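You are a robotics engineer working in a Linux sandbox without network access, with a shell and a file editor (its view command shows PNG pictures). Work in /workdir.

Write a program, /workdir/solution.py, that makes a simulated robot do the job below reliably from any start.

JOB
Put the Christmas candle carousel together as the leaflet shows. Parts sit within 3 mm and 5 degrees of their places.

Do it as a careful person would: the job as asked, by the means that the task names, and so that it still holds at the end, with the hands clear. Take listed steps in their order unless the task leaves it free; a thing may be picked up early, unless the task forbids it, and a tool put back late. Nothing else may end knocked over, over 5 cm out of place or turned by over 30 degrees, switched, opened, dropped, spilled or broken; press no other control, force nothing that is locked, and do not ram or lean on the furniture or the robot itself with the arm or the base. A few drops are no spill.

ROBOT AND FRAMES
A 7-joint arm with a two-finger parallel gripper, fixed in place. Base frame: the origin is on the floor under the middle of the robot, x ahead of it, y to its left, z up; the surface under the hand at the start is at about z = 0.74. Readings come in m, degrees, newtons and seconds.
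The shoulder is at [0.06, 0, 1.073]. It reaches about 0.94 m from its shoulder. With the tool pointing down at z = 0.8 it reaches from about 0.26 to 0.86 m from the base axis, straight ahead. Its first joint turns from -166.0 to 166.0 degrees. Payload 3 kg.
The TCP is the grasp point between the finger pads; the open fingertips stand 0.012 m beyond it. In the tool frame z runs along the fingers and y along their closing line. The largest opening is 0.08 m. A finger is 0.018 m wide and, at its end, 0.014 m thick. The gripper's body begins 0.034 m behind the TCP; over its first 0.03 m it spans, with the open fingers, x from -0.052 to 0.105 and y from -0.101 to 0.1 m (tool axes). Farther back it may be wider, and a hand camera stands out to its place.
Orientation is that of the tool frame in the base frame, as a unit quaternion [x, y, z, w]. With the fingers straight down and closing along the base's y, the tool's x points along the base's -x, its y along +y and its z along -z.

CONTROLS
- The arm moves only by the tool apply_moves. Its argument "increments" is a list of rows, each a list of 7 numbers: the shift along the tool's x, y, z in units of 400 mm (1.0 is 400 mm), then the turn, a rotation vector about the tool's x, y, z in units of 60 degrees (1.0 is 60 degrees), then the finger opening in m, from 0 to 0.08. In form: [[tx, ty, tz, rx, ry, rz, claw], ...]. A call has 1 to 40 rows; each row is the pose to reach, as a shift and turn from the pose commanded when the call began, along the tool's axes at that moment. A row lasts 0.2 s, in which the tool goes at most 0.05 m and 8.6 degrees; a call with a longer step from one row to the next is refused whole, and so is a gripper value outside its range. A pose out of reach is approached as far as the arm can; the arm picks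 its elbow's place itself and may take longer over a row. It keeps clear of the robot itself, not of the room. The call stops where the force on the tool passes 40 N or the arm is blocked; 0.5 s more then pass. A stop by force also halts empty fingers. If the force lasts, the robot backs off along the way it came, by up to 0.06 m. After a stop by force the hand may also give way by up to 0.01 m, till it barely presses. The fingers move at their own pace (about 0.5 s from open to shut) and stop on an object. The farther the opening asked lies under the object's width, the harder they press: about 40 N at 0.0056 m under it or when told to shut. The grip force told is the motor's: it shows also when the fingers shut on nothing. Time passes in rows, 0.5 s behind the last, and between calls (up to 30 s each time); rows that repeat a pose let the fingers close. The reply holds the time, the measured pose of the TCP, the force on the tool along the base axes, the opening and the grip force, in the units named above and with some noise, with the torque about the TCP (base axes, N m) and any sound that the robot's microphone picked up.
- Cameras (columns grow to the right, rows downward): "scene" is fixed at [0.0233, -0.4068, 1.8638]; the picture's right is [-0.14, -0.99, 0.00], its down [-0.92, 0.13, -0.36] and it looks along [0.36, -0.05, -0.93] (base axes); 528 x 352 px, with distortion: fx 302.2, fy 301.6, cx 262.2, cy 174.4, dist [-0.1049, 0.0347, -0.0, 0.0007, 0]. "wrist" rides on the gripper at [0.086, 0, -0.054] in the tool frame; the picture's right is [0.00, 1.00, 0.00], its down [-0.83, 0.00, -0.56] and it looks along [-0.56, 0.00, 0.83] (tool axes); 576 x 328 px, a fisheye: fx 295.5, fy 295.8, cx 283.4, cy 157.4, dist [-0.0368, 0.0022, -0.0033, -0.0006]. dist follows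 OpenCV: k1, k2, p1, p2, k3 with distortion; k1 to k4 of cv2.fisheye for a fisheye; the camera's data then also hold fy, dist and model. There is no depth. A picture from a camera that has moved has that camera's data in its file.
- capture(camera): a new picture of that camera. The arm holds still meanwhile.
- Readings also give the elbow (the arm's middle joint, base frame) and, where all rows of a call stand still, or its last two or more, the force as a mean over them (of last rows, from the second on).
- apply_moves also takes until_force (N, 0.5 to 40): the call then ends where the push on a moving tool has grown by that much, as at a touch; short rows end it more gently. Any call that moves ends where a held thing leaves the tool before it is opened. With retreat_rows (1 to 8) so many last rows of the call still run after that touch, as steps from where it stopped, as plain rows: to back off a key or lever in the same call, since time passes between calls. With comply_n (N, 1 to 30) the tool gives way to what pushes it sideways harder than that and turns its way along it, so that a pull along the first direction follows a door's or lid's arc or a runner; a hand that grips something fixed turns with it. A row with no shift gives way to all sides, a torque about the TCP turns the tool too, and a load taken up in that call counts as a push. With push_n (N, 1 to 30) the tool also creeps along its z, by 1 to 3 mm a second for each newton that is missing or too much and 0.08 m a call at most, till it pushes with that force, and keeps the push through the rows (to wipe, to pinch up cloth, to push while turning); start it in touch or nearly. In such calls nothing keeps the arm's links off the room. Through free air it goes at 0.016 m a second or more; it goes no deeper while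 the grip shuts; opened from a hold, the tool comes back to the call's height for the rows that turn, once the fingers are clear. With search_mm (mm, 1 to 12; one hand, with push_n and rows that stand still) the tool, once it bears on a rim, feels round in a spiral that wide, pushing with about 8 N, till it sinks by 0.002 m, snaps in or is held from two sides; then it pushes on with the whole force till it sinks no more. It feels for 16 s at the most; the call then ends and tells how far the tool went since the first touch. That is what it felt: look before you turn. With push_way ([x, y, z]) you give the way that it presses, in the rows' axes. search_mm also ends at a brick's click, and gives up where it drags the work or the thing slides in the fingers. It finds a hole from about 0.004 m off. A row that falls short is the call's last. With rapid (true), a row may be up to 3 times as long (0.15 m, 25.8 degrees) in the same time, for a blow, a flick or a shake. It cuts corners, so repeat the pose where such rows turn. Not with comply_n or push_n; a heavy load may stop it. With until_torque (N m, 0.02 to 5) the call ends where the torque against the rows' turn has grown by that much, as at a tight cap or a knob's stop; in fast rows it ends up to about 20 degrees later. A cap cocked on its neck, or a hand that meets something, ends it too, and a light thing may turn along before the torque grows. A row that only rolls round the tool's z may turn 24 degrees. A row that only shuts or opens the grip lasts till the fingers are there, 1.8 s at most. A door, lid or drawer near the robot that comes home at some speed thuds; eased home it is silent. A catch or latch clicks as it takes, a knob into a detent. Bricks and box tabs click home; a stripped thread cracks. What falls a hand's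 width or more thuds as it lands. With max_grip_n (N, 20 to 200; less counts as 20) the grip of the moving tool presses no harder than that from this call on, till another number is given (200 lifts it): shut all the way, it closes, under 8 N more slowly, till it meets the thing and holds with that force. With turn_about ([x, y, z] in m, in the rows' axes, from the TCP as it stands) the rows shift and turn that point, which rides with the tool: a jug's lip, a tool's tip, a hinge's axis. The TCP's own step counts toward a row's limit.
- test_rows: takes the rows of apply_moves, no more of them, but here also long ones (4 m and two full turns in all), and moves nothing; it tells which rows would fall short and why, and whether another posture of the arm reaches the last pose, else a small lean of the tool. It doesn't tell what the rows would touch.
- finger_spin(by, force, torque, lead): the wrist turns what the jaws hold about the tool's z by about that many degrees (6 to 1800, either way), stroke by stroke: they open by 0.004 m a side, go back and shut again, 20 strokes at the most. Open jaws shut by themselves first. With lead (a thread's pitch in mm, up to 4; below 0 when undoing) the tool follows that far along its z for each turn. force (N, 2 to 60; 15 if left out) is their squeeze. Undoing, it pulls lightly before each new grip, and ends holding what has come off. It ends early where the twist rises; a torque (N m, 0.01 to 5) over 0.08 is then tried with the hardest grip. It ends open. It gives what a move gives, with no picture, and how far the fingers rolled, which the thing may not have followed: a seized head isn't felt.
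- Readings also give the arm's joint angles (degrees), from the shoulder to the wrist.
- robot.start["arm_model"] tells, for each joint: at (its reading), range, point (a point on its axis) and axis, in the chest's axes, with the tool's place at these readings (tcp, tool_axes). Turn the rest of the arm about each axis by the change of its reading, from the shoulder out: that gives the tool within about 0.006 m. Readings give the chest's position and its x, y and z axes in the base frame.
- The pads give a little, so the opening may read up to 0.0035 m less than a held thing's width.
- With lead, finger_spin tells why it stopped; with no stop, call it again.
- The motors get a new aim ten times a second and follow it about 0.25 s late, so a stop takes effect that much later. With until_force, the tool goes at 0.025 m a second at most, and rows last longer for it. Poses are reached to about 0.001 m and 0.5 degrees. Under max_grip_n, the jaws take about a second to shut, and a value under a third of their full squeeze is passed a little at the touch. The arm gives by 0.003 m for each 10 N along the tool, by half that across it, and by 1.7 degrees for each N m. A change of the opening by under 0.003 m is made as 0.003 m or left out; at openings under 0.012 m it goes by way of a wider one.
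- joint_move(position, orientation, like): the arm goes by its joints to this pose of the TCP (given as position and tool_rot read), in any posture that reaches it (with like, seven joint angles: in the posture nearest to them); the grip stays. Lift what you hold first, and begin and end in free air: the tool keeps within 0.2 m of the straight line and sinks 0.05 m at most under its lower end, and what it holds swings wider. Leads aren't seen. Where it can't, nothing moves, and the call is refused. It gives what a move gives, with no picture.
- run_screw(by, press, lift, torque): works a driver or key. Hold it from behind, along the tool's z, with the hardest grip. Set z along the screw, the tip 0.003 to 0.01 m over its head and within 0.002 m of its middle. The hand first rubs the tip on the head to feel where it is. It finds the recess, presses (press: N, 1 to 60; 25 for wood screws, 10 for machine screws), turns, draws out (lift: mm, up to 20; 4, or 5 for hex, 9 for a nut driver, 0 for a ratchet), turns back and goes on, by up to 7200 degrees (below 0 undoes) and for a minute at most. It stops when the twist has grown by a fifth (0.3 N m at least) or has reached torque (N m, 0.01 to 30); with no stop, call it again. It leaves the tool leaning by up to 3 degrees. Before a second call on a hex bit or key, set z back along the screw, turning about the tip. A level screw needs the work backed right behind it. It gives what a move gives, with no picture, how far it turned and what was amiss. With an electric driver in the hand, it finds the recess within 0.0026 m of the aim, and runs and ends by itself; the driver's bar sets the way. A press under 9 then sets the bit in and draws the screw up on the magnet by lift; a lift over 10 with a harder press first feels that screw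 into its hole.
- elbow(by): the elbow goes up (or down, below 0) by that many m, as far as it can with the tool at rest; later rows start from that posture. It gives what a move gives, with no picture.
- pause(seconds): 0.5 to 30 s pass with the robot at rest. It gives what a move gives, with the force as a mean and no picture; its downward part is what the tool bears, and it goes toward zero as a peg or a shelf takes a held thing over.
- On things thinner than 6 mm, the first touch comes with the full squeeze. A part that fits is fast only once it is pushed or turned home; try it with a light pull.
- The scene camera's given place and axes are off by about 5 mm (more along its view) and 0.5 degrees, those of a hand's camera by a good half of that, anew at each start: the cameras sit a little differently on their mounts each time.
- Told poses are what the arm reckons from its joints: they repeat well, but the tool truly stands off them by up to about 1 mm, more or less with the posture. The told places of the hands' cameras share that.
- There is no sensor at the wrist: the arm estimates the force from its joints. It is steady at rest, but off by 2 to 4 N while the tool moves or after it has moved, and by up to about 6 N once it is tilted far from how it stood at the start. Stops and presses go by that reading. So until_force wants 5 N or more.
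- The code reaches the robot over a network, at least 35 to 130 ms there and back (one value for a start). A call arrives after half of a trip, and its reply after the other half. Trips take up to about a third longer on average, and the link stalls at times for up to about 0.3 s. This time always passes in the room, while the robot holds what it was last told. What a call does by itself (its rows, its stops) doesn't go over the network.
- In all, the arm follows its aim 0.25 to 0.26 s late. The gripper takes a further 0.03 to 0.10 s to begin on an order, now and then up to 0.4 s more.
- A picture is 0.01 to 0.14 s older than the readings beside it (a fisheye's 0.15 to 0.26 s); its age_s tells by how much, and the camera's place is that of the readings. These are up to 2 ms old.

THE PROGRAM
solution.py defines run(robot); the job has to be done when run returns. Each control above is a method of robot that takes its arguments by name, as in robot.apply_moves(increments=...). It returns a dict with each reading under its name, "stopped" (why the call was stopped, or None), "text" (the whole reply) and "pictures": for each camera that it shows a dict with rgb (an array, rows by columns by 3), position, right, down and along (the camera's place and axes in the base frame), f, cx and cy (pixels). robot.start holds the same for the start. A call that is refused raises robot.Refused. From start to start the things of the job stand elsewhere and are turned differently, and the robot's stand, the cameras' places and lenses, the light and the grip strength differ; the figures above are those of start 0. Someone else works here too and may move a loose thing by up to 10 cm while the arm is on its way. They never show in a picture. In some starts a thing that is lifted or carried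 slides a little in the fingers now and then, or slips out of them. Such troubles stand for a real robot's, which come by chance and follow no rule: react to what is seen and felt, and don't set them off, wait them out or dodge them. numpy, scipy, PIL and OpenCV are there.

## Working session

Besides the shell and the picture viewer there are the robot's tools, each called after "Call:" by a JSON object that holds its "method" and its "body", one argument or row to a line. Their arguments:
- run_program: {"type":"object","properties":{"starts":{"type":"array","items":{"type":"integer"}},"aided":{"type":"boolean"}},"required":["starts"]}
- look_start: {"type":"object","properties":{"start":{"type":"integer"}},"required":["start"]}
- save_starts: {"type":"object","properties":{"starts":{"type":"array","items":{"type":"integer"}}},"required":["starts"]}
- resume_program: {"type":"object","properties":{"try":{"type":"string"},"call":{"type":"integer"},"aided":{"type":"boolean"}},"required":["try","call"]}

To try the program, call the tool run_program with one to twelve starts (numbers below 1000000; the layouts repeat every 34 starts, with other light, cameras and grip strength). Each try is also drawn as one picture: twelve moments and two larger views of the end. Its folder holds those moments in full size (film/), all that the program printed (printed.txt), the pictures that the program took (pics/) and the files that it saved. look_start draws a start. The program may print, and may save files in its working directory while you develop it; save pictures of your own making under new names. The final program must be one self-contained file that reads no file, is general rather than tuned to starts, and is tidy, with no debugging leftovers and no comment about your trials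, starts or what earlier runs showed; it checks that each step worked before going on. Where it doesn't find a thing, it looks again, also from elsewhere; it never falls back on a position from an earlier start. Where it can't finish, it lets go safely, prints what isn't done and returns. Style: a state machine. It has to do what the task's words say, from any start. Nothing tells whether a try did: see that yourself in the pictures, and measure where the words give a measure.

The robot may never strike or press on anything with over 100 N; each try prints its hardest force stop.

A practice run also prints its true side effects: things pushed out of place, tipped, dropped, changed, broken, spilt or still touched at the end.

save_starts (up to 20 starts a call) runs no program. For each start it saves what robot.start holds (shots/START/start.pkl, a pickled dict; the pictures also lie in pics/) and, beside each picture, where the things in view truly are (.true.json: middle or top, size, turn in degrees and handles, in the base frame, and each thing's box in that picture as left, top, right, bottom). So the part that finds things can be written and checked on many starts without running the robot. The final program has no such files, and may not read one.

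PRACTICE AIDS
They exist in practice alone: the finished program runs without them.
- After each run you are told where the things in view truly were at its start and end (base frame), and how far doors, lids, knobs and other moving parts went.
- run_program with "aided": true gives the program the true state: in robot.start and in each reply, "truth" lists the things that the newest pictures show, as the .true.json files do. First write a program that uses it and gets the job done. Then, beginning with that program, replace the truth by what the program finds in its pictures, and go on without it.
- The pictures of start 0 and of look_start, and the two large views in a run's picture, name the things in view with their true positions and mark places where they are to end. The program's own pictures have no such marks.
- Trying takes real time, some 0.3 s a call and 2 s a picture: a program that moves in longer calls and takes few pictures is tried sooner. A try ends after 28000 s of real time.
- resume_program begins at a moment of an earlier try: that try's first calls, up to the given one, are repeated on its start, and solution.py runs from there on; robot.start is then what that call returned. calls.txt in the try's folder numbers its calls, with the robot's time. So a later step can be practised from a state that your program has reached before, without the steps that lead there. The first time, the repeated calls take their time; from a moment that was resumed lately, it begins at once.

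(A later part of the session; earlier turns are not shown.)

```bash
cd /workdir && cat src/a_head.py src/e_fit.py src/f_find.py
```

```text
"""Builds the Christmas candle carousel in the order of its leaflet."""
import functools
import itertools
from collections import namedtuple
from dataclasses import dataclass

import cv2
import numpy as np
from numpy.linalg import inv as inverse
from scipy.spatial import KDTree
from scipy.spatial.transform import Rotation

MM = 0.001
X, Y, Z = np.eye(3)
TABLE = 0.74


# ---------------------------------------------------------------- poses (4 x 4 matrices)

def unit(v):
    v = np.asarray(v, float)
    return v / (np.linalg.norm(v, axis=-1, keepdims=True) + 1e-12)


def spin(vector):
    return Rotation.from_rotvec(vector).as_matrix()


def turn(axis, degrees):
    return spin(unit(axis) * np.radians(degrees))


def spin_of(matrix):
    return Rotation.from_matrix(matrix[:3, :3]).as_rotvec()


def pose(position=(0, 0, 0), axes=np.eye(3)):
    result = np.eye(4)
    result[:3, :3], result[:3, 3] = axes, position
    return result


def place(frame, points):
    return np.asarray(points, float) @ frame[:3, :3].T + frame[:3, 3]


def local(frame, points):
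    return (np.asarray(points, float) - frame[:3, 3]) @ frame[:3, :3]


def shifted(frame, shift):
    return pose(frame[:3, 3] + shift, frame[:3, :3])


def turned_about(frame, point, axes):
    return pose(point + axes @ (frame[:3, 3] - point), axes @ frame[:3, :3])


def twist(vector):
    return pose(vector[:3], spin(vector[3:]))


def between(first, second, share):
    return pose(first[:3, 3] + share * (second[:3, 3] - first[:3, 3]),
                first[:3, :3] @ spin(share * spin_of(inverse(first) @ second)))


def apart(first, second):
    """Distance in m and angle in degrees between two poses."""
    step = inverse(first) @ second
    return np.linalg.norm(step[:3, 3]), np.degrees(np.linalg.norm(spin_of(step)))


def heading(vector):
    return np.degrees(np.arctan2(vector[1], vector[0]))


def toward(degrees):
    return np.array([np.cos(np.radians(degrees)), np.sin(np.radians(degrees)), 0.0])


def wrap(degrees, period=360.0):
    return (degrees + period / 2) % period - period / 2


def angle(first, second):
    return np.degrees(np.arccos(np.clip(unit(first) @ unit(second), -1, 1)))


def swing(first, second):
    """The shortest rotation that takes one direction to another."""
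    axis = np.cross(first, second)
    if np.linalg.norm(axis) < 1e-9:
        axis = np.cross(first, (0.3, 0.5, 0.8))
    return turn(axis, angle(first, second))


# ---------------------------------------------------------------- fitting shapes to edges

BLUR, FACETS = 0.4, 0.3 * MM
Edges = namedtuple("Edges", "points normals outward pixels found")


def visible_edges(view, body, others):
    """Outline points of a body with one colour on one side and another on the other."""
    points, tangents = body.shape.outline(local(body.pose, view.eye))
    pixels = view.project(place(body.pose, points))
    along = view.project(place(body.pose, points + 1e-4 * tangents)) - pixels
    normals = unit(along)[:, ::-1] * (1, -1)
    depth = np.linalg.norm(place(body.pose, points) - view.eye, axis=1)
    index = np.flatnonzero(view.shows(pixels, 5) & (np.linalg.norm(along, axis=1) * depth > 3e-5 * view.focal[0]))
    ray = unit(place(body.pose, points[index]) - view.eye)
    step = view.rays(pixels[index] + normals[index]) - view.rays(pixels[index])

    def probe(bodies, offsets):
        found = cast(bodies, view.eye, unit(np.vstack([ray + offset * step for offset in offsets])))
        return (item.reshape(len(offsets), -1) for item in found)

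    hit, colour, _ = probe([body], (-0.03, 0.03))
    keep = (colour[0] != colour[1]) & (np.abs(hit.min(0) - depth[index]) < 2.5 * MM)
    index, ray, step = index[keep], ray[keep], step[keep]
    hit, colour, _ = probe({body, *others, *view.hand}, (-1.8, -0.03, 0.03, 1.8))
    colour[(colour == GREEN) & (inset(view.table, view.on_level(pixels[index], TABLE)) < 0.01)] = OTHER
    keep = (colour[0] == colour[1]) & (colour[1] != colour[2]) & (colour[2] == colour[3]) & (colour.max(0) != HAND)
    keep &= hit[1:3].min(0) > depth[index] - 2.5 * MM
    index, behind = index[keep], hit[1:3, keep] > depth[index[keep]] + 2.5 * MM
    return points[index], normals[index], 1.0 * behind[1] - behind[0], pixels[index], colour[1, keep], colour[2, keep]


def match_edges(view, body, others, reach):
    """Looks up to `reach` pixels across each expected edge for the change between its two colours."""
    points, normals, outward, pixels, before, after = visible_edges(view, body, others)
    if not len(points):
        return Edges(points, normals, outward, pixels, np.zeros(0))
    offsets = np.arange(-int(2 * reach) - 6, int(2 * reach) + 7) * 0.5
    line = pixels[:, None] + offsets[:, None] * normals[:, None]
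    side = 0.7 * normals[:, None, ::-1] * (1, -1)
    profile = (view.sample(line - side) + view.sample(line + side)) / 2
    first, second = (profile[:, :-10] + profile[:, 2:-8]) / 2, (profile[:, 8:-2] + profile[:, 10:]) / 2
    light = profile ** 2 / (2 * profile.mean((1, 2), keepdims=True) + 1)
    slope = light[:, 6:-4] + light[:, 7:-3] - light[:, 4:-6] - light[:, 3:-7]
    offsets, rows = offsets[5:-5], np.arange(len(points))
    suits = 1.0
    for rgb, own, across in ((first, before[:, None], after[:, None]), (second, after[:, None], before[:, None])):
        suits = suits * np.where(own == OTHER, 1 - 0.8 * view.likeness(rgb, across), view.likeness(rgb, own))
    strength = np.linalg.norm(slope, axis=-1)
    peak = (strength[:, 1:-1] >= strength[:, :-2]) & (strength[:, 1:-1] >= strength[:, 2:])
    score = (np.sqrt(strength) * suits * np.exp(-0.5 * (offsets / reach) ** 2))[:, 1:-1] * peak
    best = score.argmax(1) + 1
    left, top, right = (strength[rows, best + k] for k in (-1, 0, 1))
    offset = offsets[best] + np.clip(0.25 * (right - left) / (2 * top - left - right + 1e-6), -0.3, 0.3)
    found = np.clip(2.5 * suits[rows, best] - 0.25, 0, 1) * np.clip(top / 30 - 0.2, 0, 1) * peak[rows, best - 1]
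    return Edges(points, normals, outward, pixels + offset[:, None] * normals, found)


def edge_terms(view, body, edges):
    """Pixel errors across the edges, and their slopes for a twist of the body's anchor and of the camera."""
    seen = local(view.camera, place(body.pose, edges.points))
    pixels = view.lens(seen)
    error = np.sum((pixels - edges.pixels) * edges.normals, 1)
    slope = np.stack([np.sum((view.lens(seen + 1e-5 * axis) - pixels) * edges.normals, 1) for axis in (X, Y, Z)], 1) / 1e-5
    own = slope @ view.camera[:3, :3].T @ (body.pose @ body.anchor)[:3, :3]
    return error, np.hstack([own, np.cross(local(body.anchor, edges.points), own), -slope, -np.cross(seen, slope)])


def views_of(body, views, count=5):
    """The nearest views that have the body in them."""
    points = place(body.pose, body.shape.points[::23])
    near = [view for view in views if view.shows(view.project(points)).mean() > 0.35]
    return sorted(near, key=lambda view: np.linalg.norm(view.eye - body.centre))[:count]


def fit(views, bodies, others, reaches, mount_slack=FIRM, lead=0):
    """Moves the bodies, and the camera on its mount, till the edges meet those in the pictures. Gives the camera's move.

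    The search begins `lead` slacks away from the expected poses."""
    starts, cameras = [body.pose for body in bodies], [view.camera for view in views]
    slacks = np.array([body.slack for body in bodies] + [mount_slack]) * SLACK_UNITS
    stiffness, twists = slacks.ravel() ** -2, lead * slacks

    def apply():
        for body, start, vector in zip(bodies, starts, twists):
            body.pose = body.nudged(start, twist(vector))
        for view, camera in zip(views, cameras):
            view.camera = camera @ twist(twists[-1])

    apply()
    for reach in reaches:
        matches = [(number, view, match_edges(view, body, others, reach))
                   for number, body in enumerate(bodies) for view in views_of(body, views)]
        for scale in (0.5, 0.25, 0.15):
            normal, pull = np.diag(stiffness), stiffness * twists.ravel()
            for number, view, edges in matches:
                error, slopes = edge_terms(view, bodies[number], edges)
                weight = edges.found / (1 + (error / (scale * reach + 0.1)) ** 2) * 25 / (1 + len(error) / 80)
                block = np.r_[6 * number:6 * number + 6, -6:0]
                # Blur makes a whole outline look wider or narrower; that share of the error moves nothing.
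                swell = weight * edges.outward
                weighted = slopes.T * weight - np.outer(slopes.T @ swell, swell) / (swell @ edges.outward + BLUR ** -2)
                normal[np.ix_(block, block)] += weighted @ slopes
                pull[block] += weighted @ error
            twists -= np.linalg.solve(normal, pull).reshape(-1, 6)
            apply()
    return twist(twists[-1])


def evidence(views, body, others):
    """How many of the body's edge points the pictures show where they should be, and how many they should show."""
    met, expected = 0.0, 0
    for view in views_of(body, views):
        edges = match_edges(view, body, others, 2.5)
        error, _ = edge_terms(view, body, edges)
        swells = np.linspace(-FACETS, FACETS, 5)[:, None] * view.focal[0] / np.linalg.norm(view.eye - body.centre)
        met += np.max(np.exp(-0.5 * (error - swells * edges.outward) ** 2) @ edges.found)
        expected += len(error)
    return met, expected


def agreement(views, body, others):
    met, expected = evidence(views, body, others)
    return met / (expected + 6)


def refit(views, body, others, enough=0.75, tries=8):
    """Fits a body from its expected pose and, till the agreement is enough, from poses round it. Gives the best agreement."""
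    expected, random = body.pose, np.random.default_rng(0)
    best, quality = expected, -1.0
    for attempt in range(tries):
        body.pose = expected
        fit(views, [body], others, (12, 6, 3, 2) if attempt else (6, 3, 2), lead=1.2 * random.normal(size=6) * (attempt > 1))
        result = agreement(views, body, others)
        if result > quality + 0.02:
            best, quality = body.pose, result
        if attempt and quality > enough:
            break
    body.pose = best
    return quality


def likenesses(view, pixels):
    """For each pixel: how well it suits each colour class."""
    return view.likeness(view.sample(pixels)[:, None], np.minimum(np.arange(HAND + 1), OTHER))


def is_gone(views, body, others):
    """Whether the pictures show the body's place, but neither its edges nor its colours."""
    gain, count = 0.0, 0
    for view in views_of(body, views):
        rest = [other for other in (*others, *view.hand) if other is not body]
        pixels, own = view.cover(body, rest)
        behind, suits = cast(rest, view.eye, view.rays(pixels))[1], likenesses(view, pixels)
        rows = np.flatnonzero((own != behind) & (np.maximum(own, behind) < OTHER) & view.shows(pixels))
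        gain, count = gain + np.sum(suits[rows, own[rows]] - 2 * suits[rows, behind[rows]]), count + len(rows)
    return count > 40 and gain < 0 and agreement(views, body, others) < 0.4


def best_move(views, movers, others, moves):
    """Of several moves of some bodies, the first of those after which their colours suit the pictures best."""
    random, scores = np.random.default_rng(0), np.linspace(1, 0, len(moves))
    points = np.vstack([place(body.pose, body.shape.points) for body in movers])
    points = np.vstack([place(move, random.choice(points, 1 + 3000 // len(moves))) for move in moves])
    for view in views:
        pixels = view.project(points)
        pixels = pixels[view.shows(pixels)]
        rays, suits = view.rays(pixels), likenesses(view, pixels)
        depth, behind, _ = cast([body for body in (*others, *view.hand) if body not in movers], view.eye, rays)
        for number, move in enumerate(moves):
            hit, own, _ = cast(movers, local(move, view.eye), rays @ move[:3, :3])
            scores[number] += suits[np.arange(len(rays)), np.where(hit < depth, own, behind)].sum()
    return moves[scores.argmax()]


# ---------------------------------------------------------------- finding things

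LEVEL, TUMBLED = (5, 5, 0.6, 0.1, 0.1, 8), (4, 4, 4, 10, 10, 8)
# The least agreement for a thing to count as seen: in plain view, with parts on it, in the shade of others.
FOUND, LADEN, SHADED = 0.45, 0.33, 0.22
COUNTS = {name: 1 for name in SHAPES} | {"post": 4, "candle": 4, "singer": 2, "vane": 6}
PERIODS = {"leaflet": 360, "base": 90, "vane rack": 360, "post rack": 360, "turntable": 120, "hub": 60, "cross": 90, "vane": 360}

# Roll and pitch in degrees, and mm above the table, of the ways in which things are laid out, and in which they lie after a fall.
RESTS = {name: [(0, 0, 0)] for name in SHAPES} | {
    "post": [(0, 0, 6), (0, 0, 0)],
    "candle": [(0, 0, 6), (0, 0, 0)],
    "vane": [(-38, 9, 0), (0, 4, 9), (89, -11, 0), (-89, -11, 0), (172, 0, 0), (-25, -5, 8)],
}
FALLS = {
    "turntable": [(0, 106, 0), (0, 0, 22)],
    "hub": [(0, 90, 0), (180, 0, 0)],
    "post": [(0, 90.6, 0), (0, 90.6, 18), (0, 0, 18)],
    "candle": [(0, 90, 0), (0, 90, 18), (0, 0, 18)],
    "singer": [(0, 96.6, 0), (0, 96.6, 18), (0, 0, 18), (0, 0, 28)],
    "snowman": [(0, 96.8, 0), (0, 96.8, 18), (0, 0, 18), (0, 0, 28)],
}


def resting(shape, roll, pitch, height):
    axes = turn(Y, pitch) @ turn(X, roll)
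    return pose((0, 0, TABLE + height * MM - (shape.points @ axes[2]).min()), axes)


def settled(body):
    """The body's pose with the exact tilt and height of the rest that it is near."""
    frame = body.pose
    if body.name not in PERIODS and abs(frame[2, 2]) < 0.9:
        frame = frame @ pose(axes=turn(Z, heading(-frame[2, :2])))
    for rest in RESTS[body.name] + FALLS.get(body.name, []):
        exact = resting(body.shape, *rest)
        if angle(frame[2, :3], exact[2, :3]) < 5:
            frame = turned_about(frame, body.centre, swing(frame[:3, :3] @ exact[2, :3], Z))
            rise = place(exact, body.shape.centre)[2] - body.centre[2]
            if abs(rise) < 2.8 * MM:
                return shifted(frame, rise * Z)
    return frame


def choose_side(views, vane, others):
    """A vane looks much the same from both sides. Lying flat it stands on its tab if there is room; on its edge it shows the tab."""
    sides = sorted((vane.pose, vane.pose @ BLADE @ pose(axes=turn(X, 180)) @ inverse(BLADE)), key=lambda frame: -frame[2, 2])
    if sides[0][2, 2] > 0.5:
        vane.pose = sides[0] if place(sides[0], vane.shape.points)[:, 2].min() > TABLE - 7 * MM else sides[1]
    else:
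        rest = [other for other in others if other is not vane]
        vane.pose = max(sides, key=lambda frame: agreement(views, Body(vane.name, vane.shape, frame), rest))


def spread_out(points, count):
    """Indices of some points that lie far apart, beginning with the first."""
    chosen, gaps = [0], np.full(len(points), np.inf)
    while len(chosen) < min(count, len(points)):
        gaps = np.minimum(gaps, np.linalg.norm(points - points[chosen[-1]], axis=1))
        chosen.append(gaps.argmax())
    return chosen


@functools.cache
def probes(shape):
    """Points inside a shape with their colours, and points just outside it."""
    if shape is SHAPES["leaflet"]:
        rim = [(0, 0), (0, -1), (0, 1)] + [(0, y) for y in np.linspace(-0.9, 0.9, 12)] + list(itertools.product(np.linspace(0.02, 0.1, 6), (-1, 1)))
        inner, outer = (np.array([(up + gap) * turn(Y, -60)[:, 0] + y * (0.211 - gap) * Y for up, y in rim]) for gap in (0.008, -0.012))
        return inner, np.full(len(rim), WHITE), outer
    margin = 4 * MM + shape.radius / 40
    points = np.random.default_rng(0).uniform(shape.low - 2 * margin, shape.high + 2 * margin, (60000, 3))
    gaps, colours = shape.distance(points)
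    inner = np.flatnonzero((gaps < -0.15 * margin) & (colours < HOLE))
    inner = inner[shape.cast(100 * Z, unit(points[inner] - 100 * Z))[1] != HOLE]
    inner = inner[np.argsort(np.linalg.norm(points[inner] - points[inner].mean(0), axis=1) + 5 * gaps[inner])]
    chosen = list(inner[spread_out(points[inner], 36)])
    for colour in set(colours[inner]) - {colours[inner[0]]}:
        rare = inner[colours[inner] == colour]
        chosen += list(rare[spread_out(points[rare], 6)])
    outer = points[(gaps > margin) & (gaps < 1.4 * margin)]
    return points[chosen], colours[chosen], outer[spread_out(outer, 36)]


def table_top(views):
    """Corners of the part of the table cloth that the views show."""
    spots = np.insert(pixel_grid((-1.5, -1.5), (1.495, 1.495), 0.01), 2, TABLE, 1)
    green = np.any([view.labels[view.cells(view.project(spots))] == GREEN for view in views], 0)
    green = cv2.morphologyEx(green.reshape(300, 300).astype(np.uint8), cv2.MORPH_OPEN, np.ones((5, 5), np.uint8))
    _, patches = cv2.connectedComponents(cv2.dilate(green, np.ones((15, 15), np.uint8)))
    largest = np.bincount(patches.ravel(), green.ravel()).argmax()
    return cv2.boxPoints(cv2.minAreaRect(spots[((patches == largest) & (green > 0)).ravel(), :2].astype(np.float32)))


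def inset(corners, points):
    """How far points lie within a rectangle, seen from above."""
    inward = unit(np.roll(corners, -1, 0) - corners)
    return (np.asarray(points)[..., :2] @ inward.T - np.sum(corners * inward, 1)).min(-1)


class Search:
    """Finds things in a set of views by the colours that the things already known leave unexplained."""

    def __init__(self, views, known, table, rim):
        self.views, self.known, self.table = views, [], table
        self.labels = [view.labels.copy() for view in views]
        self.random = np.random.default_rng(0)
        for view, labels in zip(views, self.labels):
            pixels = pixel_grid((0, 0), view.size, 1)
            beyond = view.cells(pixels[inset(table, view.on_level(pixels, TABLE)) < rim])
            labels[beyond] = np.where(labels[beyond] == GREEN, GREEN, HAND)
        for body in known:
            self.explain(body)

    def explain(self, body):
        self.known.append(body)
        for view, labels in zip(self.views, self.labels):
            pixels, colours = view.cover(body, most=1e9)
            cells = view.cells(pixels)
            labels[cells] = HAND if body.name == "leaflet" else np.where(labels[cells] == colours, OTHER, labels[cells])

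    def _seen(self, poses, points):
        world = points @ poses[:, :3, :3].transpose(0, 2, 1) + poses[:, None, :3, 3]
        return np.array([labels[view.cells(view.project(world))] for view, labels in zip(self.views, self.labels)])

    def _inside(self, poses, points, colours):
        seen = self._seen(poses, points)
        votes = np.where((seen == colours) & (seen != OTHER), 1, np.where(seen == GREEN, -1.0, 0.2 * (seen != HAND)))
        return (votes.sum(0) / np.maximum((seen != HAND).sum(0), 1)).mean(1)

    def _score(self, shape, poses):
        points, colours, outer = probes(shape)
        seen = self._seen(poses, outer)
        clear = np.where(seen == GREEN, 1, 0.7 * ((seen != colours[0]) & (seen != HAND))).max(0).mean(1)
        return self._inside(poses, points, colours) + 0.7 * clear

    def _guesses(self, shape, rest, period):
        """Poses of one rest, at all places and turns, whose inner points show the right colours."""
        points, colours, _ = probes(shape)
        span = np.linalg.norm(((shape.points - points[0]) @ rest[:3, :3].T)[:, :2], axis=1).max()
        step = 2.5 * MM + span / 35
        first = place(rest, points[0])
        spots = np.insert(pixel_grid(self.table.min(0), self.table.max(0), step), 2, first[2], 1)
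        spots = spots[inset(self.table, spots) > 0]
        seen = self._seen(np.eye(4)[None], spots)[:, 0]
        spots = spots[((seen == colours[0]).sum(0) > 0) & ((seen == GREEN).sum(0) < 0.26 * (seen != HAND).sum(0))]
        for body in self.known:
            spots = spots[body.shape.distance(local(body.pose, spots))[0] > 0]
        count, found = 1 + int(np.radians(period) * span / (1.4 * step)), []
        for yaw in np.arange(count) * period / count:
            poses = np.tile(turned_about(rest, first, turn(Z, yaw)), (len(spots), 1, 1))
            poses[:, :3, 3] += spots - first
            for used, least in ((slice(1, 3), -0.1), (slice(3, 7), 0.1), (slice(0, 16), 0.36)):
                poses = poses[self._inside(poses, points[used], colours[used]) > least]
            found.append(poses)
        return np.concatenate(found)

    def _sharpen(self, body):
        """Climbs to the best colour score near the body's pose, then fits its edges. Gives the agreement."""
        for scale in (1, 0.8, 0.6, 0.4):
            twists = self.random.normal(size=(150, 6)) * body.slack * SLACK_UNITS * scale
            twists[:, 3:] *= min(1, 0.06 / body.shape.radius)
            moves = np.tile(np.eye(4), (len(twists), 1, 1))
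            moves[:, :3, 3], moves[:, :3, :3] = twists[:, :3], spin(twists[:, 3:])
            scores = self._score(body.shape, body.nudged(body.pose, moves))
            body.pose = body.nudged(body.pose, twist(twists[np.argsort(-scores)[:8]].mean(0)))
        fit(self.views, [body], self.known, (5, 3, 2))
        if body.name == "vane":
            choose_side(self.views, body, self.known)
            fit(self.views, [body], self.known, (3, 2))
        return agreement(self.views, body, self.known)

    def find(self, name, count, rests):
        """Up to `count` things of one kind that are not known yet."""
        shape = SHAPES[name]
        guesses = [self._guesses(shape, resting(shape, *rest), 360 if any(rest[:2]) else PERIODS.get(name, 0)) for rest in rests]
        poses, ways = np.concatenate(guesses), np.repeat(range(len(rests)), [len(guess) for guess in guesses])
        centres = poses[:, :3, :3] @ shape.centre + poses[:, :3, 3]
        scores = np.concatenate([self._score(shape, part) for part in np.array_split(poses, 1 + len(poses) // 2000)])
        found, misses = [], 0
        while len(found) < count and misses < 4 and scores.max(initial=0) > 0.8:
            gaps, top = np.linalg.norm(centres - centres[scores.argmax()], axis=1), scores.max()
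            rivals = np.flatnonzero((gaps < 0.02) & (scores > top - 0.3))
            rivals = rivals[np.argsort(-scores[rivals])]
            quality, best = FOUND, None
            for index in rivals[np.sort(np.unique(ways[rivals], return_index=True)[1])]:
                body = Body(name, shape, poses[index], TUMBLED if any(rests[ways[index]][:2]) else LEVEL)
                result = self._sharpen(body)
                if result > quality:
                    quality, best = result, body
                if quality > 0.8:
                    break
            scores[gaps < 0.012] = 0
            if best is None:
                log('   miss', name, body.centre, top)
                misses += 1
            else:
                found.append(best)
                self.explain(best)
                stale = (gaps < 2 * shape.radius) & (scores > 0.8)
                scores[stale] = self._score(shape, poses[stale])
        return found
```

```bash
cd /workdir && cat dev.py build.py ed.py sm.sh nt.sh cl.py tmp/t7.py tmp/x1.py; cat src/c_parts.py
```

```text
"""dev helpers: load the source modules into one namespace"""
import glob,os,json,sys,pickle,re,time
_here=os.path.dirname(os.path.abspath(__file__))
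for _f in sorted(glob.glob(_here+'/src/[a-y]_*.py')): exec(compile(open(_f).read(),_f,'exec'))
np.set_printoptions(precision=4,suppress=True,linewidth=170)
def loadpic(path):
    p=json.load(open(path[:-4]+'.json')); p['rgb']=cv2.imread(path)[:,:,::-1].copy(); return p
def shot(s): return pickle.load(open(f'{_here}/shots/{s}/start.pkl','rb'))
def draw(view,bodies,scale=3,crop=None,others=(),reach=3,size=None):
    pts=[];
    for b in bodies:
        o=[x for x in list(bodies)+list(others) if x is not b]
        e=match_edges(view,b,o,reach); pts.append((view.project(place(b.pose,e.points)),e.found))
    allp=np.vstack([p for p,_ in pts]+[np.zeros((0,2))])
    if crop=='auto' and len(allp):
        lo=allp.min(0)-8; hi=allp.max(0)+8; c=(lo+hi)/2; r=(hi-lo).max()/2; lo=c-r; scale=size/(2*r); wh=(size,size)
    elif crop=='auto': lo=np.zeros(2); scale=size/view.size[0]; wh=(size,size)
    elif crop is None: lo=np.zeros(2); wh=tuple((view.size*scale).astype(int))
    else: lo=np.array(crop[:2],float); wh=(int((crop[2]-crop[0])*scale),int((crop[3]-crop[1])*scale))
    im=cv2.warpAffine(np.ascontiguousarray(view.rgb[:,:,::-1]).astype('u1'),np.array([[scale,0,-lo[0]*scale],[0,scale,-lo[1]*scale]]),wh,flags=cv2.INTER_CUBIC)
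    for p,f in pts:
        for q,w in zip((p-lo)*scale,f):
            cv2.circle(im,tuple((q*16).astype(int)),16 if scale>1.6 else 4,(255,255,0) if w>0.3 else (255,0,255),-1,cv2.LINE_AA,4)
    return im
def sheet(ims,cols,path='/workdir/tmp/a.png'):
    h=max(i.shape[0] for i in ims); w=max(i.shape[1] for i in ims)
    ims=[np.pad(i,((0,h-i.shape[0]),(0,w-i.shape[1]),(0,0))) for i in ims]
    while len(ims)%cols: ims.append(ims[0]*0)
    cv2.imwrite(path,np.vstack([np.hstack(ims[i:i+cols]) for i in range(0,len(ims),cols)]))
def rundir(r,s=None): return sorted(glob.glob(f'{_here}/runs/{int(r):03d}_start{"*" if s is None else s}'))[0]
def starts_of(r): return sorted(int(d.split('start')[-1]) for d in glob.glob(f'{_here}/runs/{int(r):03d}_start*'))
def readlog(r,s=None):
    out=[]; f=open(rundir(r,s)+'/log.pkl','rb')
    while True:
        try: out.append(pickle.load(f))
        except Exception: return out
NOMINAL = pose((0.0862,0,-0.0546), turn(Y,-34.22) @ turn(Z,90))
def runviews(r,s=None,mount=NOMINAL):
    d=rundir(r,s); files=sorted(glob.glob(d+'/pics/*_wrist.png'),key=lambda f:int(os.path.basename(f).split('_')[0])); out=[]; last=None
    for it in readlog(r,s):
        rep=it[2]
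        if isinstance(rep,dict) and 'position' in rep: last=rep
        if isinstance(rep,dict) and rep.get('pictures',{}).get('wrist') is not None:
            p=dict(rep['pictures']['wrist']); p['rgb']=cv2.imread(files[len(out)])[:,:,::-1]
            T=pose(last['position'],Rotation.from_quat(last['tool_rot']).as_matrix())
            v=View(p,T@mount,T,last['width']); v.call=it[3] if len(it)>3 else 0; out.append(v)
    return out
exec(open(_here+'/devtail.py').read())
def jobat(r,s,call,name=''):
    """the job as it was at the last state that began at or before that call"""
    f=[x for x in sorted(glob.glob(rundir(r,s)+f'/states/*{name}.pkl'),key=lambda x:(os.path.basename(x)[:4],os.path.getmtime(x))) if int(os.path.basename(x)[:4])<=call][-1]
    class R: start=pickle.load(open(rundir(r,s)+'/states/start.pk','rb'))
    j=Job(R); unpack(j,pickle.load(open(f,'rb'))); j.file=f; return j
@functools.cache
def _caps(r,s):
    files=sorted(glob.glob(rundir(r,s)+'/pics/*_wrist.png'),key=lambda f:int(os.path.basename(f).split('_')[0])); out={}
    for it in readlog(r,s):
        rep=it[2]
        if isinstance(rep,dict) and 'position' in rep: last=rep
        if isinstance(rep,dict) and rep.get('pictures',{}).get('wrist') is not None and len(out)<len(files): out[it[3]]=(files[len(out)],rep['pictures']['wrist'],last)
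    return out
def viewat(r,s,call,j):
    f,p,last=_caps(r,s)[call]; T=toolof(last)
    v=View(dict(p,rgb=cv2.imread(f)[:,:,::-1]),T@j.mount,T,last['width'],1.5,j.bench.table); v.call=call
    if j.held is not None: v.hand.append(Body(j.plan.part.name,j.plan.part.shape,T@j.held))
    return v
def toolof(r): return pose(r['position'],Rotation.from_quat(r['tool_rot']).as_matrix())
caps=_caps
"""python3 build.py [final | resume-state-file]"""
import sys,glob,re
src=''.join(open(f).read() for f in sorted(glob.glob('/workdir/src/[a-y]_*.py')))
arg=sys.argv[1] if len(sys.argv)>1 else None
if arg=='final':
    src=''.join(l for l in src.splitlines(True) if not re.match(r'\s*log\(',l) and '#dev' not in l)
else:
    states=re.findall(r'    def (\w+)\(self\)',src[src.index('    # ---- states'):])
    src+=open('/workdir/rec.py').read()+open('/workdir/devtail.py').read()+f'RESUME={("/workdir/"+arg) if arg else None!r}\nSTATES={states!r}\n'+open('/workdir/devrun.py').read()
open('/workdir/solution.py','w').write(src); compile(src,'s','exec'); print(len(src.splitlines()),'lines')
def sub(f,a,b):
    f='/workdir/src/'+f if '/' not in f else f
    s=open(f).read(); assert s.count(a)>=1,('missing',f,a); assert s.count(a)==1,('ambiguous',f,a); open(f,'w').write(s.replace(a,b,1))
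def cut(f,a,b,new):
    """replace from marker a up to (not including) marker b"""
    f='/workdir/src/'+f if '/' not in f else f
    s=open(f).read(); assert s.count(a)==1,(s.count(a),a); i=s.index(a); j=len(s) if b is None else s.index(b,i+1); open(f,'w').write(s[:i]+new+s[j:])
#!/bin/bash
# sm.sh RUN : one line per start plus troubles
for d in runs/$(printf %03d $1)_start*; do
  echo "== ${d#*_} seated $(grep -c SEATED $d/notes.txt) pokes $(grep SEATED $d/notes.txt | awk '$5>0{printf "%s:%s ", $3,$5}') aside $(grep -c 'PLAN.*TABLE' $d/notes.txt)"
  grep "PRINT\|HEARD\|UNSEAT\|PULL" $d/notes.txt | grep -v "PRINT seated" | cut -c1-110 | head -${2:-12}
done
#!/bin/bash
# nt.sh RUN START from to
awk -v a=${3:-0} -v b=${4:-99999} '$1>=a && $1<=b' runs/$(printf %03d $1)_start$2/notes.txt | sed -e 's/stopped in row \([0-9]*\): the force on the tool changed.*got/STOP\1/' -e 's/ \[\]$//' -e 's/ None//' | cut -c1-170
"""python3 cl.py RUN START from to"""
from dev import *
r,s,a,b=map(int,sys.argv[1:5])
for it in readlog(r,s):
    if len(it)>3 and a<=it[3]<=b and it[0] not in('pause','capture'):
        rep=it[2]; k=it[1]
        arg=f"rows {len(k['increments'])} claw {k['increments'][-1][6]*1000:.0f}" if 'increments' in k else f"{np.round(k['position'],3)} like {np.round(k['like']).astype(int)}"
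        if isinstance(rep,dict): print(it[3],it[0][:5],arg,'->',rep['position'],np.round(rep['joint angles']).astype(int),rep['contact_force'],rep['width'],(rep['stopped'] or '')[:60],[l[:150] for l in rep['text'].split('\n') if 'reach' in l or 'sound' in l])
        else: print(it[3],it[0],arg,rep)
import sys; sys.path.insert(0,'/workdir')
from dev import *
def world(s):
    if os.path.exists(f'tmp/w_{s}.txt'): r,st=open(f'tmp/w_{s}.txt').read().split(); return jobat(r,st,min(int(os.path.basename(f)[:4]) for f in glob.glob(rundir(r,st)+'/states/*choose.pkl')),'choose')
    class R: start=shot(s)
    j=Job(R); j.bench.bodies=[Body(n,SHAPES[n],p) for n,p in pickle.load(open(f'tmp/world11_{s}.pkl','rb'))]; j.bench.table=table_top(runviews(11,s)[1:9]); return j
def play(j,s):
    b=j.bench; tables=0
    def flat(v): f=pose(axes=turn(Z,heading(v.pose[:3,0])))@resting(v.shape,*(RESTS[v.name][0] if v.name=='vane' else (0,0,0))); v.pose=shifted(f,(v.centre-place(f,v.shape.centre))*(1,1,0))
    try:
      while True:
        nxt=j.choose()
        if nxt==j.spin:
            d=j.planner.spin_for(b.open_seats()); print('spin',d); tt=b.named('turntable')[0]; b.move(tt,turning(tt.position,d)); continue
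        if nxt==j.pull: d=j.planner.base_shift(); print('pull',d); b.move(b.named('base')[0],pose(d)); continue
        if nxt!=j.pick: print('END',s,len(b.seated)); break
        p=j.plan; pick=stand_off(p.part.pose@p.grip.before); b.bodies.remove(p.part); j.held=inverse(p.grip.after)
        st=j.planner.route((pick,p.pick_joints),(j.target(0.06),p.goal_joints),place(j.held,p.part.shape.points),TABLE+.12)
        p.part.pose=j.target()@j.held; b.bodies.append(p.part); j.held=None
        if p.seat: b.seated[p.seat]=p.part; tables=0
        else: flat(p.part); tables+=1
        if tables>3: raise Trouble('loop')
    except Trouble as e: print('END',s,'FAIL',e)
if __name__=='__main__':
    for s in map(int,sys.argv[1:]): play(world(s),s)
import sys; sys.path.insert(0,'/workdir')
from dev import *
for a in sys.argv[2:]:
    s,c=map(int,a.split(':')); j=jobat(int(sys.argv[1]),s,c,'choose'); j.__dict__.pop('troubles',None); t=time.time()
    try:
        st=j.choose(); print(a,st.__name__,round(time.time()-t,1),'s')
        if st==j.approach:
            up,stops,down=j.planner.route((j.arm.aim,j.arm.joints),(stand_off(settled(j.plan.part)@j.plan.grip.before),j.plan.pick_joints),np.zeros((0,3)),TABLE+0.12); print(len(up),len(stops),len(down))
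    except Trouble as e: print(a,e)
# ---------------------------------------------------------------- the kit and the hand

def ring(radius, count, first=0.0, height=0.0):
    """Frames spread round a circle, each with its x axis pointing outward; sizes in mm."""
    return [pose((radius * toward(a) + height * Z) * MM, turn(Z, a)) for a in first + np.arange(count) * 360 / count]


def base_shape():
    shape = Shape().lathe(BROWN, [(95.4, 0), (101.7, 3.9), (101.7, 12.2), (100.7, 14), (97.8, 18)])
    shape.lathe(BRASS, [(11.9, 18), (11.9, 22)]).lathe(STEEL, [(3, 22), (3, 74.2)])
    for a in range(0, 360, 90):
        shape.lathe(WOOD, [(3.9, 18), (3.9, 32.6), (3.2, 33.6)], 62 * toward(a))
        shape.lathe(BRASS, [(13.8, 18), (13.8, 20.2), (10.45, 20.2), (10.45, 32.8)], 83 * toward(a + 45))
        shape.lathe(HOLE, [(7.4, 32.8), (7.4, 32.85)], 83 * toward(a + 45))
    return shape.done()


def turntable_shape():
    shape = Shape().lathe(WOOD, [(44.6, 0), (44.6, 6), (8, 6), (8, 133.7), (3.85, 133.7), (3.85, 148), (3, 149)])
    for a in range(0, 360, 120):
        shape.lathe(BROWN, [(2.8, 6), (2.8, 15.4)], 30 * toward(a))
    return shape.done()


def snowman_shape():
    shape = Shape().lathe(WHITE, [(12, 0), (12, 18), (5.9, 26), (8.7, 35), (5.2, 42)])
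    return shape.lathe(BLACK, [(9, 42), (9, 44), (5.8, 44), (5.8, 53)]).done()


def singer_shape():
    shape = Shape().lathe(BLUE, [(12, 0), (12, 12), (7, 34), (3.3, 36)]).lathe(OTHER, [(3.3, 36), (6.6, 42), (6.4, 46)])
    return shape.lathe(BLUE, [(8, 46), (8, 48), (1, 59)]).done()


def post_shape():
    return Shape().lathe(WOOD, [(9.8, 0), (9.8, 19), (6.6, 23), (8.8, 31), (7, 42), (7, 86), (8.6, 94), (5.5, 100),
                                (8.9, 101.2), (8.9, 105.2), (3.9, 105.2), (3.9, 118), (3.1, 119)]).done()


def candle_shape():
    return Shape().lathe(RED, [(5.7, 0), (6.9, 1.5), (6.9, 65.6), (2.7, 72)]).done()


def cross_shape():
    shape = Shape().lathe(BROWN, [(20, 0), (20, 9.9)]).lathe(HOLE, [(9.3, 9.9), (9.3, 9.95)])
    shape.box(BROWN, (-62, 62), (-6.5, 6.5), (0, 9.9)).box(BROWN, (-6.5, 6.5), (-62, 62), (0, 9.9))
    for a in range(0, 360, 90):
        shape.lathe(BROWN, [(12, 0), (12, 9.9)], 62 * toward(a)).lathe(HOLE, [(4.45, 9.9), (4.45, 9.95)], 62 * toward(a))
    return shape.done()


def hub_shape():
    shape = Shape().lathe(RED, [(26, 0), (26.9, 1), (26.9, 22), (26, 23)]).lathe(HOLE, [(4.1, 23), (4.1, 23.05)])
    for frame in ring(17.5, 6):
        shape.box(HOLE, (-5.1, 5.1), (-2.6, 2.6), (23, 23.05), frame)
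    return shape.done()


BLADE = pose((0, 0, 6.6 * MM), turn(X, 25))


def vane_shape():
    shape = Shape().box(WOOD, (-4.8, 4.8), (-2.35, 2.35), (-16.1, 13.4)).box(WOOD, (4.8, 11.8), (-2.35, 2.35), (0, 13.4))
    block = [(-5, 0.2), (5, 0.2), (5.8, 1), (5.8, 12.6), (5, 13.4), (-5, 13.4), (-5.8, 12.6), (-5.8, 1)]
    shape.prism(WOOD, block, 11.8, 35.1, pose(axes=np.array([Y, Z, X]).T))
    shape.box(TOP, (-4.6, 11.8), (-2.35, 2.35), (13.4, 13.45)).box(TOP, (11.8, 34.9), (-5, 5), (13.4, 13.45))
    half = [(35.1, 8.2), (82.3, 21.1), (87.1, 20.4), (97.9, 13.1), (99.8, 9)]
    return shape.prism(WOOD, [(x, -y) for x, y in half] + half[::-1], -1.15, 1.15, BLADE).done()


def vane_rack_shape():
    shape = Shape(2.5).box(BROWN, (-19.7, 29.8), (-159.7, 159.7), (0, 22.8)).box(BROWN, (-19, 39.9), (-159.7, 159.7), (0, 7.5))
    for y in np.arange(-135, 136, 54):
        shape.box(HOLE, (-5.4, 5.4), (y - 2.9, y + 2.9), (22.8, 22.85))
    return shape.done()


def post_rack_shape():
    return Shape(2.5).box(BROWN, (-99.5, 99.5), (-77, 22), (0, 6)).box(BROWN, (-99.5, 99.5), (-77, -33), (0, 18)).done()


def leaflet_shape():
    return Shape(6).prism(WHITE, [(0, 0), (300, 0), (150, 260)], -211, 211, pose(axes=turn(X, 90))).done()


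def fingers_shape(opening, margin):
    """What the wrist camera sees of the hand."""
    shape = Shape(20).box(HAND, (-22, 19 + margin), (-105, 105), (-80, -34 + margin))
    inner, outer = opening / MM / 2 - margin, opening / MM / 2 + margin
    pad = [(inner, 10 + margin), (inner, -10 - margin), (outer + 15, -10 - margin), (outer + 14, 10 + margin)]
    stem = [(inner + 7, 0), (inner + 7, -10), (inner + 17, -34), (outer + 29, -34), (outer + 26, -24), (outer + 15, 0)]
    for side, outline in itertools.product((1, -1), (pad, stem)):
        shape.prism(HAND, outline, -9.5 - margin, 9.5 + margin, pose(axes=np.array([side * Y, Z, side * X]).T))
    return shape.done()


SHAPES = {"leaflet": leaflet_shape(), "base": base_shape(), "vane rack": vane_rack_shape(), "post rack": post_rack_shape(), "turntable": turntable_shape(),
          "hub": hub_shape(), "cross": cross_shape(), "post": post_shape(), "candle": candle_shape(),
          "singer": singer_shape(), "snowman": snowman_shape(), "vane": vane_shape()}
```

```bash
cd /workdir && cat devrun.py devtail.py rec.py; python3 cl.py 20 9 590 606; ./nt.sh 20 9 575 612; python3 cl.py 20 21 925 935; ./nt.sh 20 21 915 935
```

```text
def run(robot):
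    import pickle,time,os,traceback,builtins
    global print
    r=_Rec(robot); _LOG[:]=open('notes.txt','w'),r; t0=time.time()
    def print(*a): builtins.print(*a); log('PRINT',*a)
    os.makedirs('states',exist_ok=True)
    if RESUME:
        saved=pickle.load(open(RESUME,'rb')); first0=pickle.load(open(os.path.dirname(RESUME)+'/start.pk','rb')); r.start=dict(robot.start,pictures=first0['pictures'],arm_model=first0['arm_model'])
    pickle.dump(r.start,open('states/start.pk','wb'))
    job=Job(r); first='survey'
    if RESUME: unpack(job,saved); first=RESUME.split('/')[-1].split('_',1)[1][:-4]
    def wrapped(name):
        inner=getattr(job,name)
        def state():
            pickle.dump(pack(job),open(f'states/{r.n:04d}_{name}.pkl','wb'))
            if os.path.exists('/workdir/STOP') or os.path.exists('STOP'): return None
            return inner()
        state.__name__=name
        return state
    for name in STATES: setattr(job,name,wrapped(name))
    try: job.run(getattr(job,first))
    except Exception: print(traceback.format_exc()[-900:])
    print('seated',len(job.bench.seated),'real',round(time.time()-t0),'cpu',round(time.process_time()))

_LOG=[None,None]
def log(*a):
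    import time
    def f(x):
        if isinstance(x,np.ndarray): return '['+' '.join(f'{v:.3f}' if np.abs(x).max()<1.2 and 0.7<x.ravel()[-1] and x.size==3 else f'{v:.0f}' if x.size==7 else f'{v:.2f}' for v in x.ravel())+']'
        return f'{x:.2f}' if isinstance(x,(float,np.floating)) else str(x)
    s=' '.join(map(f,a))
    if _LOG[0] is None: print(s); return
    _LOG[0].write(f'{_LOG[1].n} {s}\n'); _LOG[0].flush()
SKIP=()
_SEATS=[s for st in STEPS for s in st]
def pack(job):
    b=job.bench; p=job.plan
    d={k:v for k,v in job.__dict__.items() if k not in ('robot','arm','bench','planner','plan','scene') and not callable(v)}
    return dict(d=d,mishaps=list(job.planner.mishaps),table=b.table,bodies=[(x.name,x.pose) for x in b.bodies],seated={_SEATS.index(k):b.bodies.index(x) for k,x in b.seated.items()},kin=job.arm.kinematics.__dict__,aim=job.arm.aim,claw=job.arm.claw,joints=job.arm.joints,
        plan=None if p is None else tuple(p._replace(part=b.bodies.index(p.part) if p.part in b.bodies else (p.part.name,p.part.pose),grip=tuple(p.grip),seat=_SEATS.index(p.seat) if p.seat else None)))
def unpack(job,saved):
    b=job.bench; mk=lambda n,p: Body(n,SHAPES[n],p)
    job.__dict__.update(saved['d']); job.planner.mishaps=saved.get('mishaps',[]); b.table=saved['table']; b.bodies=[mk(*x) for x in saved['bodies']]; b.seated={_SEATS[k]:b.bodies[i] for k,i in saved['seated'].items()}
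    job.arm.kinematics.__dict__.update(saved['kin']); job.arm.aim=saved['aim']; job.arm.claw=saved['claw']; job.arm.joints=saved['joints']
    if saved['plan']:
        p=Plan(*saved['plan']); job.plan=p._replace(part=mk(*p.part) if isinstance(p.part,tuple) else b.bodies[p.part],grip=Grip(*p.grip),seat=None if p.seat is None else _SEATS[p.seat])

class _Rec:
    def __init__(s,robot):
        import pickle,time
        s._r=robot; s.start=robot.start; s.Refused=robot.Refused; s._f=open('log.pkl','wb'); s._p=pickle; s.n=0
        s.note('start',{},robot.start)
    def note(s,name,kw,r):
        if isinstance(r,dict) and r.get('pictures'):
            r=dict(r,pictures={c:{k:x for k,x in p.items() if k!='rgb'} for c,p in r['pictures'].items()})
        s._p.dump((name,kw,r,s.n),s._f); s._f.flush()
    def __getattr__(s,name):
        def call(**kw):
            s.n+=1
            try: r=getattr(s._r,name)(**kw)
            except s.Refused as e:
                s.note(name,kw,str(e)); raise
            s.note(name,kw,r); return r
        return call
590 apply rows 2 claw 22 -> [0.4884, -0.2655, 1.0627] [-37   0   6 118   0  74   0] [-0.9, -1.3, 0.7] 0.0213  []
591 joint [ 0.221 -0.252  0.901] like [-74 -15   6 163  34  54  -5] -> [0.2208, -0.252, 0.9007] [-72 -15   3 163  33  54  -4] [0.6, 2.4, 1.2] 0.0213  []
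592 apply rows 2 claw 22 -> [0.2208, -0.2522, 0.821] [-69   2   3 161  42  40 -15] [1.2, 0.9, 0.9] 0.0213  []
595 apply rows 1 claw 22 -> [0.2217, -0.2514, 0.8209] [-69   2   3 162  43  40 -15] [0.5, 1.1, 1.1] 0.0213  []
596 apply rows 6 claw 22 -> [0.2393, -0.2527, 0.7639] [-68  16   6 156  54  33 -23] [-1.6, 1.1, 2.2] 0.0213  []
599 apply rows 5 claw 0 -> [0.239, -0.2533, 0.7668] [-68  15   6 157  53  33 -22] [-1.1, 0.2, 0.7] 0.0115 stopped in row 2: the force on the tool passed its limit at  []
600 apply rows 6 claw 0 -> [0.2392, -0.2525, 0.8162] [-67   4   4 160  46  39 -14] [0.9, 1.3, -1.1] 0.0115  []
603 apply rows 4 claw 0 -> [0.2383, -0.2515, 0.9769] [-71 -26   3 159  30  66   5] [1.5, 0.6, -2.9] 0.0115  []
604 joint [ 0.45  -0.175  0.997] like [-30   0   1 128  11  78 -27] -> [0.4503, -0.174, 0.9975] [-34   0   5 128  11  78 -26] [-1.8, 0.2, -0.2] 0.0115  []
605 joint [0.598 0.072 0.969] like [ 12  25  -1  97  -7  90 -58] -> [0.5984, 0.0721, 0.9693] [ 11  25   0  97  -7  90 -58] [0.1, 0.4, -2.2] 0.0115  []
606 apply rows 4 claw 0 -> [0.5982, 0.0716, 0.8089] [ 10  39   0 100  -8  73 -56] [1.3, 0.2, -2.1] 0.0115  []
580 locate base [0.39 -0.84 -0.86] [-0.03 -0.02 0.11] 0.77
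580 locate base [0.03 0.04 0.20] [-0.00 -0.01 0.01] 0.76
580 locate turntable [-0.02 0.44 0.12] [0.05 0.00 0.14] 0.91
580 locate turntable [0.00 -0.00 0.00] [-0.00 -0.00 -0.14] 0.91
580 locate hub [0.71 0.17 1.48] [0.40 1.47 -1.70] 0.82
580 locate hub [-0.00 0.01 0.00] [-0.00 -0.01 0.06] 0.82
580 confirm hub [-0.74 0.24 -0.25] [0.56 2.33 0.15] 0.88 0.88 False
580 confirm vane [0.15 0.04 -0.82] [1.16 3.81 0.12] 0.81 0.81 False
580 confirm vane [0.44 -0.59 -0.83] [2.46 1.24 0.33] 0.79 0.78 False
580 confirm vane [0.25 0.97 -0.63] [-0.72 0.60 -0.20] 0.76 0.76 False
580 confirm vane [0.23 0.02 -0.95] [-1.71 3.51 0.30] 0.76 0.76 False
580 PLAN vane [0.248 -0.231 0.746] 8.29 seat [22.00 0.00 13.80] lean -0.00 roll 30.00 [-95 5 20 164 -102 -3 -57] [-61 -3 0 134 -1 50 -187]
581 PRINT approach: the arm finds no clear way
589 locate base [-0.11 -0.37 0.10] [0.01 0.02 0.09] 0.81
589 locate base [-0.01 -0.01 -0.10] [0.00 -0.00 -0.01] 0.82
589 locate turntable [-0.14 -0.12 0.05] [-0.01 0.01 0.13] 0.83
589 locate turntable [0.00 0.01 -0.00] [0.00 -0.00 -0.12] 0.83
589 locate hub [0.78 0.32 -0.31] [0.29 1.16 0.50] 0.80
589 locate hub [-0.00 -0.01 -0.01] [0.01 0.01 -0.03] 0.80
589 confirm hub [-0.85 -0.07 -0.65] [0.51 2.54 -0.37] 0.87 0.87 False
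589 confirm vane [0.39 -0.42 -1.02] [0.98 4.15 -0.55] 0.81 0.83 False
589 confirm vane [0.21 -0.72 -1.51] [3.24 1.03 -0.51] 0.79 0.79 False
589 confirm vane [2.35 1.35 -2.29] [0.22 1.21 -0.81] 0.77 0.78 False
589 confirm vane [1.19 -0.56 -1.53] [-2.58 4.13 -0.50] 0.70 0.71 False
589 PLAN vane [0.248 -0.231 0.746] 8.89 TABLE [22.00 0.00 14.80] lean -33.96 roll 20.00 [-74 2 7 162 42 40 -15] [9 40 -1 96 -5 75 -60]
594 locate vane [0.84 0.15 -0.15] [-1.24 1.74 -0.94] 0.81
598 locate vane [0.14 -0.19 -1.27] [0.88 2.75 -0.22] 0.77
599 grasp 11.50 [-0.99 -0.31 2.69] [-0.14 -0.31 0.33] [-4.57 1.87 13.25]
602 hold [0.776 -0.092 1.175] [-1.22 -2.84 -0.57] [0.48 0.83 0.76 0.88 0.00] foot [0.69 0.22 -0.19] 11.50
608 hold [-0.00 0.00 -0.00] [-0.00 0.00 0.00] [0.71 0.73 0.73 0.75 0.00] foot [-0.00 0.00 -0.00] 11.50
610 lower 6 [0.38 -0.28 -0.21] [0.00 0.70 0.30] False
925 apply rows 1 claw 22 -> [0.2375, 0.3761, 0.825] [  60   11    0  161  -18   -8 -123] [-0.6, -2.2, -0.5] 0.0215  []
926 apply rows 6 claw 22 -> [0.2326, 0.3873, 0.7656] [  69   25   -6  156  -14  -18 -124] [-0.4, -1.2, 0.6] 0.0215  []
929 apply rows 1 claw 22 -> [0.2321, 0.387, 0.7639] [  68   26   -6  156  -15  -20 -124] [0.7, -3.4, -0.5] 0.0215  []
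930 apply rows 5 claw 0 -> [0.2321, 0.3875, 0.7655] [  68   26   -6  156  -14  -20 -124] [0.0, -0.8, -1.4] 0.0127 stopped in row 1: the force on the tool passed its limit at  []
931 apply rows 5 claw 0 -> [0.2322, 0.3875, 0.815] [  63   14   -2  160  -18  -12 -122] [-0.9, -2.2, -0.4] 0.0112  []
934 apply rows 7 claw 0 -> [0.2467, 0.4198, 1.0553] [  24  -28   42  148   33   40 -159] [-1.1, -2.1, -1.4] 0.0111  []
935 joint [0.336 0.399 1.069] like [ 32 -16  21 138  16  48 -49] -> [0.3363, 0.3987, 1.0695] [ 32 -16  21 138  16  48 -49] [-0.2, 0.3, 0.1] 0.0111  []
918 locate hub [-0.84 0.69 0.20] [0.02 -0.53 -122.40] 0.72
918 locate hub [-0.00 -0.00 -0.03] [-0.01 0.02 -0.06] 0.72
918 locate hub [0.01 -0.02 0.06] [-0.56 0.78 120.04] 0.80
918 locate hub [0.00 -0.00 0.00] [0.01 -0.01 0.04] 0.80
918 ROTOR hub 123.58
918 confirm vane [0.12 0.44 -1.07] [1.23 2.19 -0.60] 0.58 0.61 False
918 SEATED vane pokes 3 -48.84
918 PLAN vane [0.208 0.381 0.749] 1.47 seat [22.00 0.00 13.80] lean -0.00 roll 14.00 [72 10 -6 161 1 -6 -135] [40 -1 0 132 -1 49 60]
924 locate vane [2.33 2.45 -0.63] [2.35 1.14 0.98] 0.78
928 locate vane [-1.04 0.15 -2.40] [0.98 0.22 -0.09] 0.67
930 grasp 12.70 [-0.79 0.64 1.65] [-0.07 -0.16 0.13] [-0.44 -7.15 7.34]
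933 hold [-0.12 -0.30 -0.79] [-0.02 -0.21 -0.04] [0.44 0.79 0.79 0.79 0.00] foot [-0.18 -0.31 -0.71] 11.20
```

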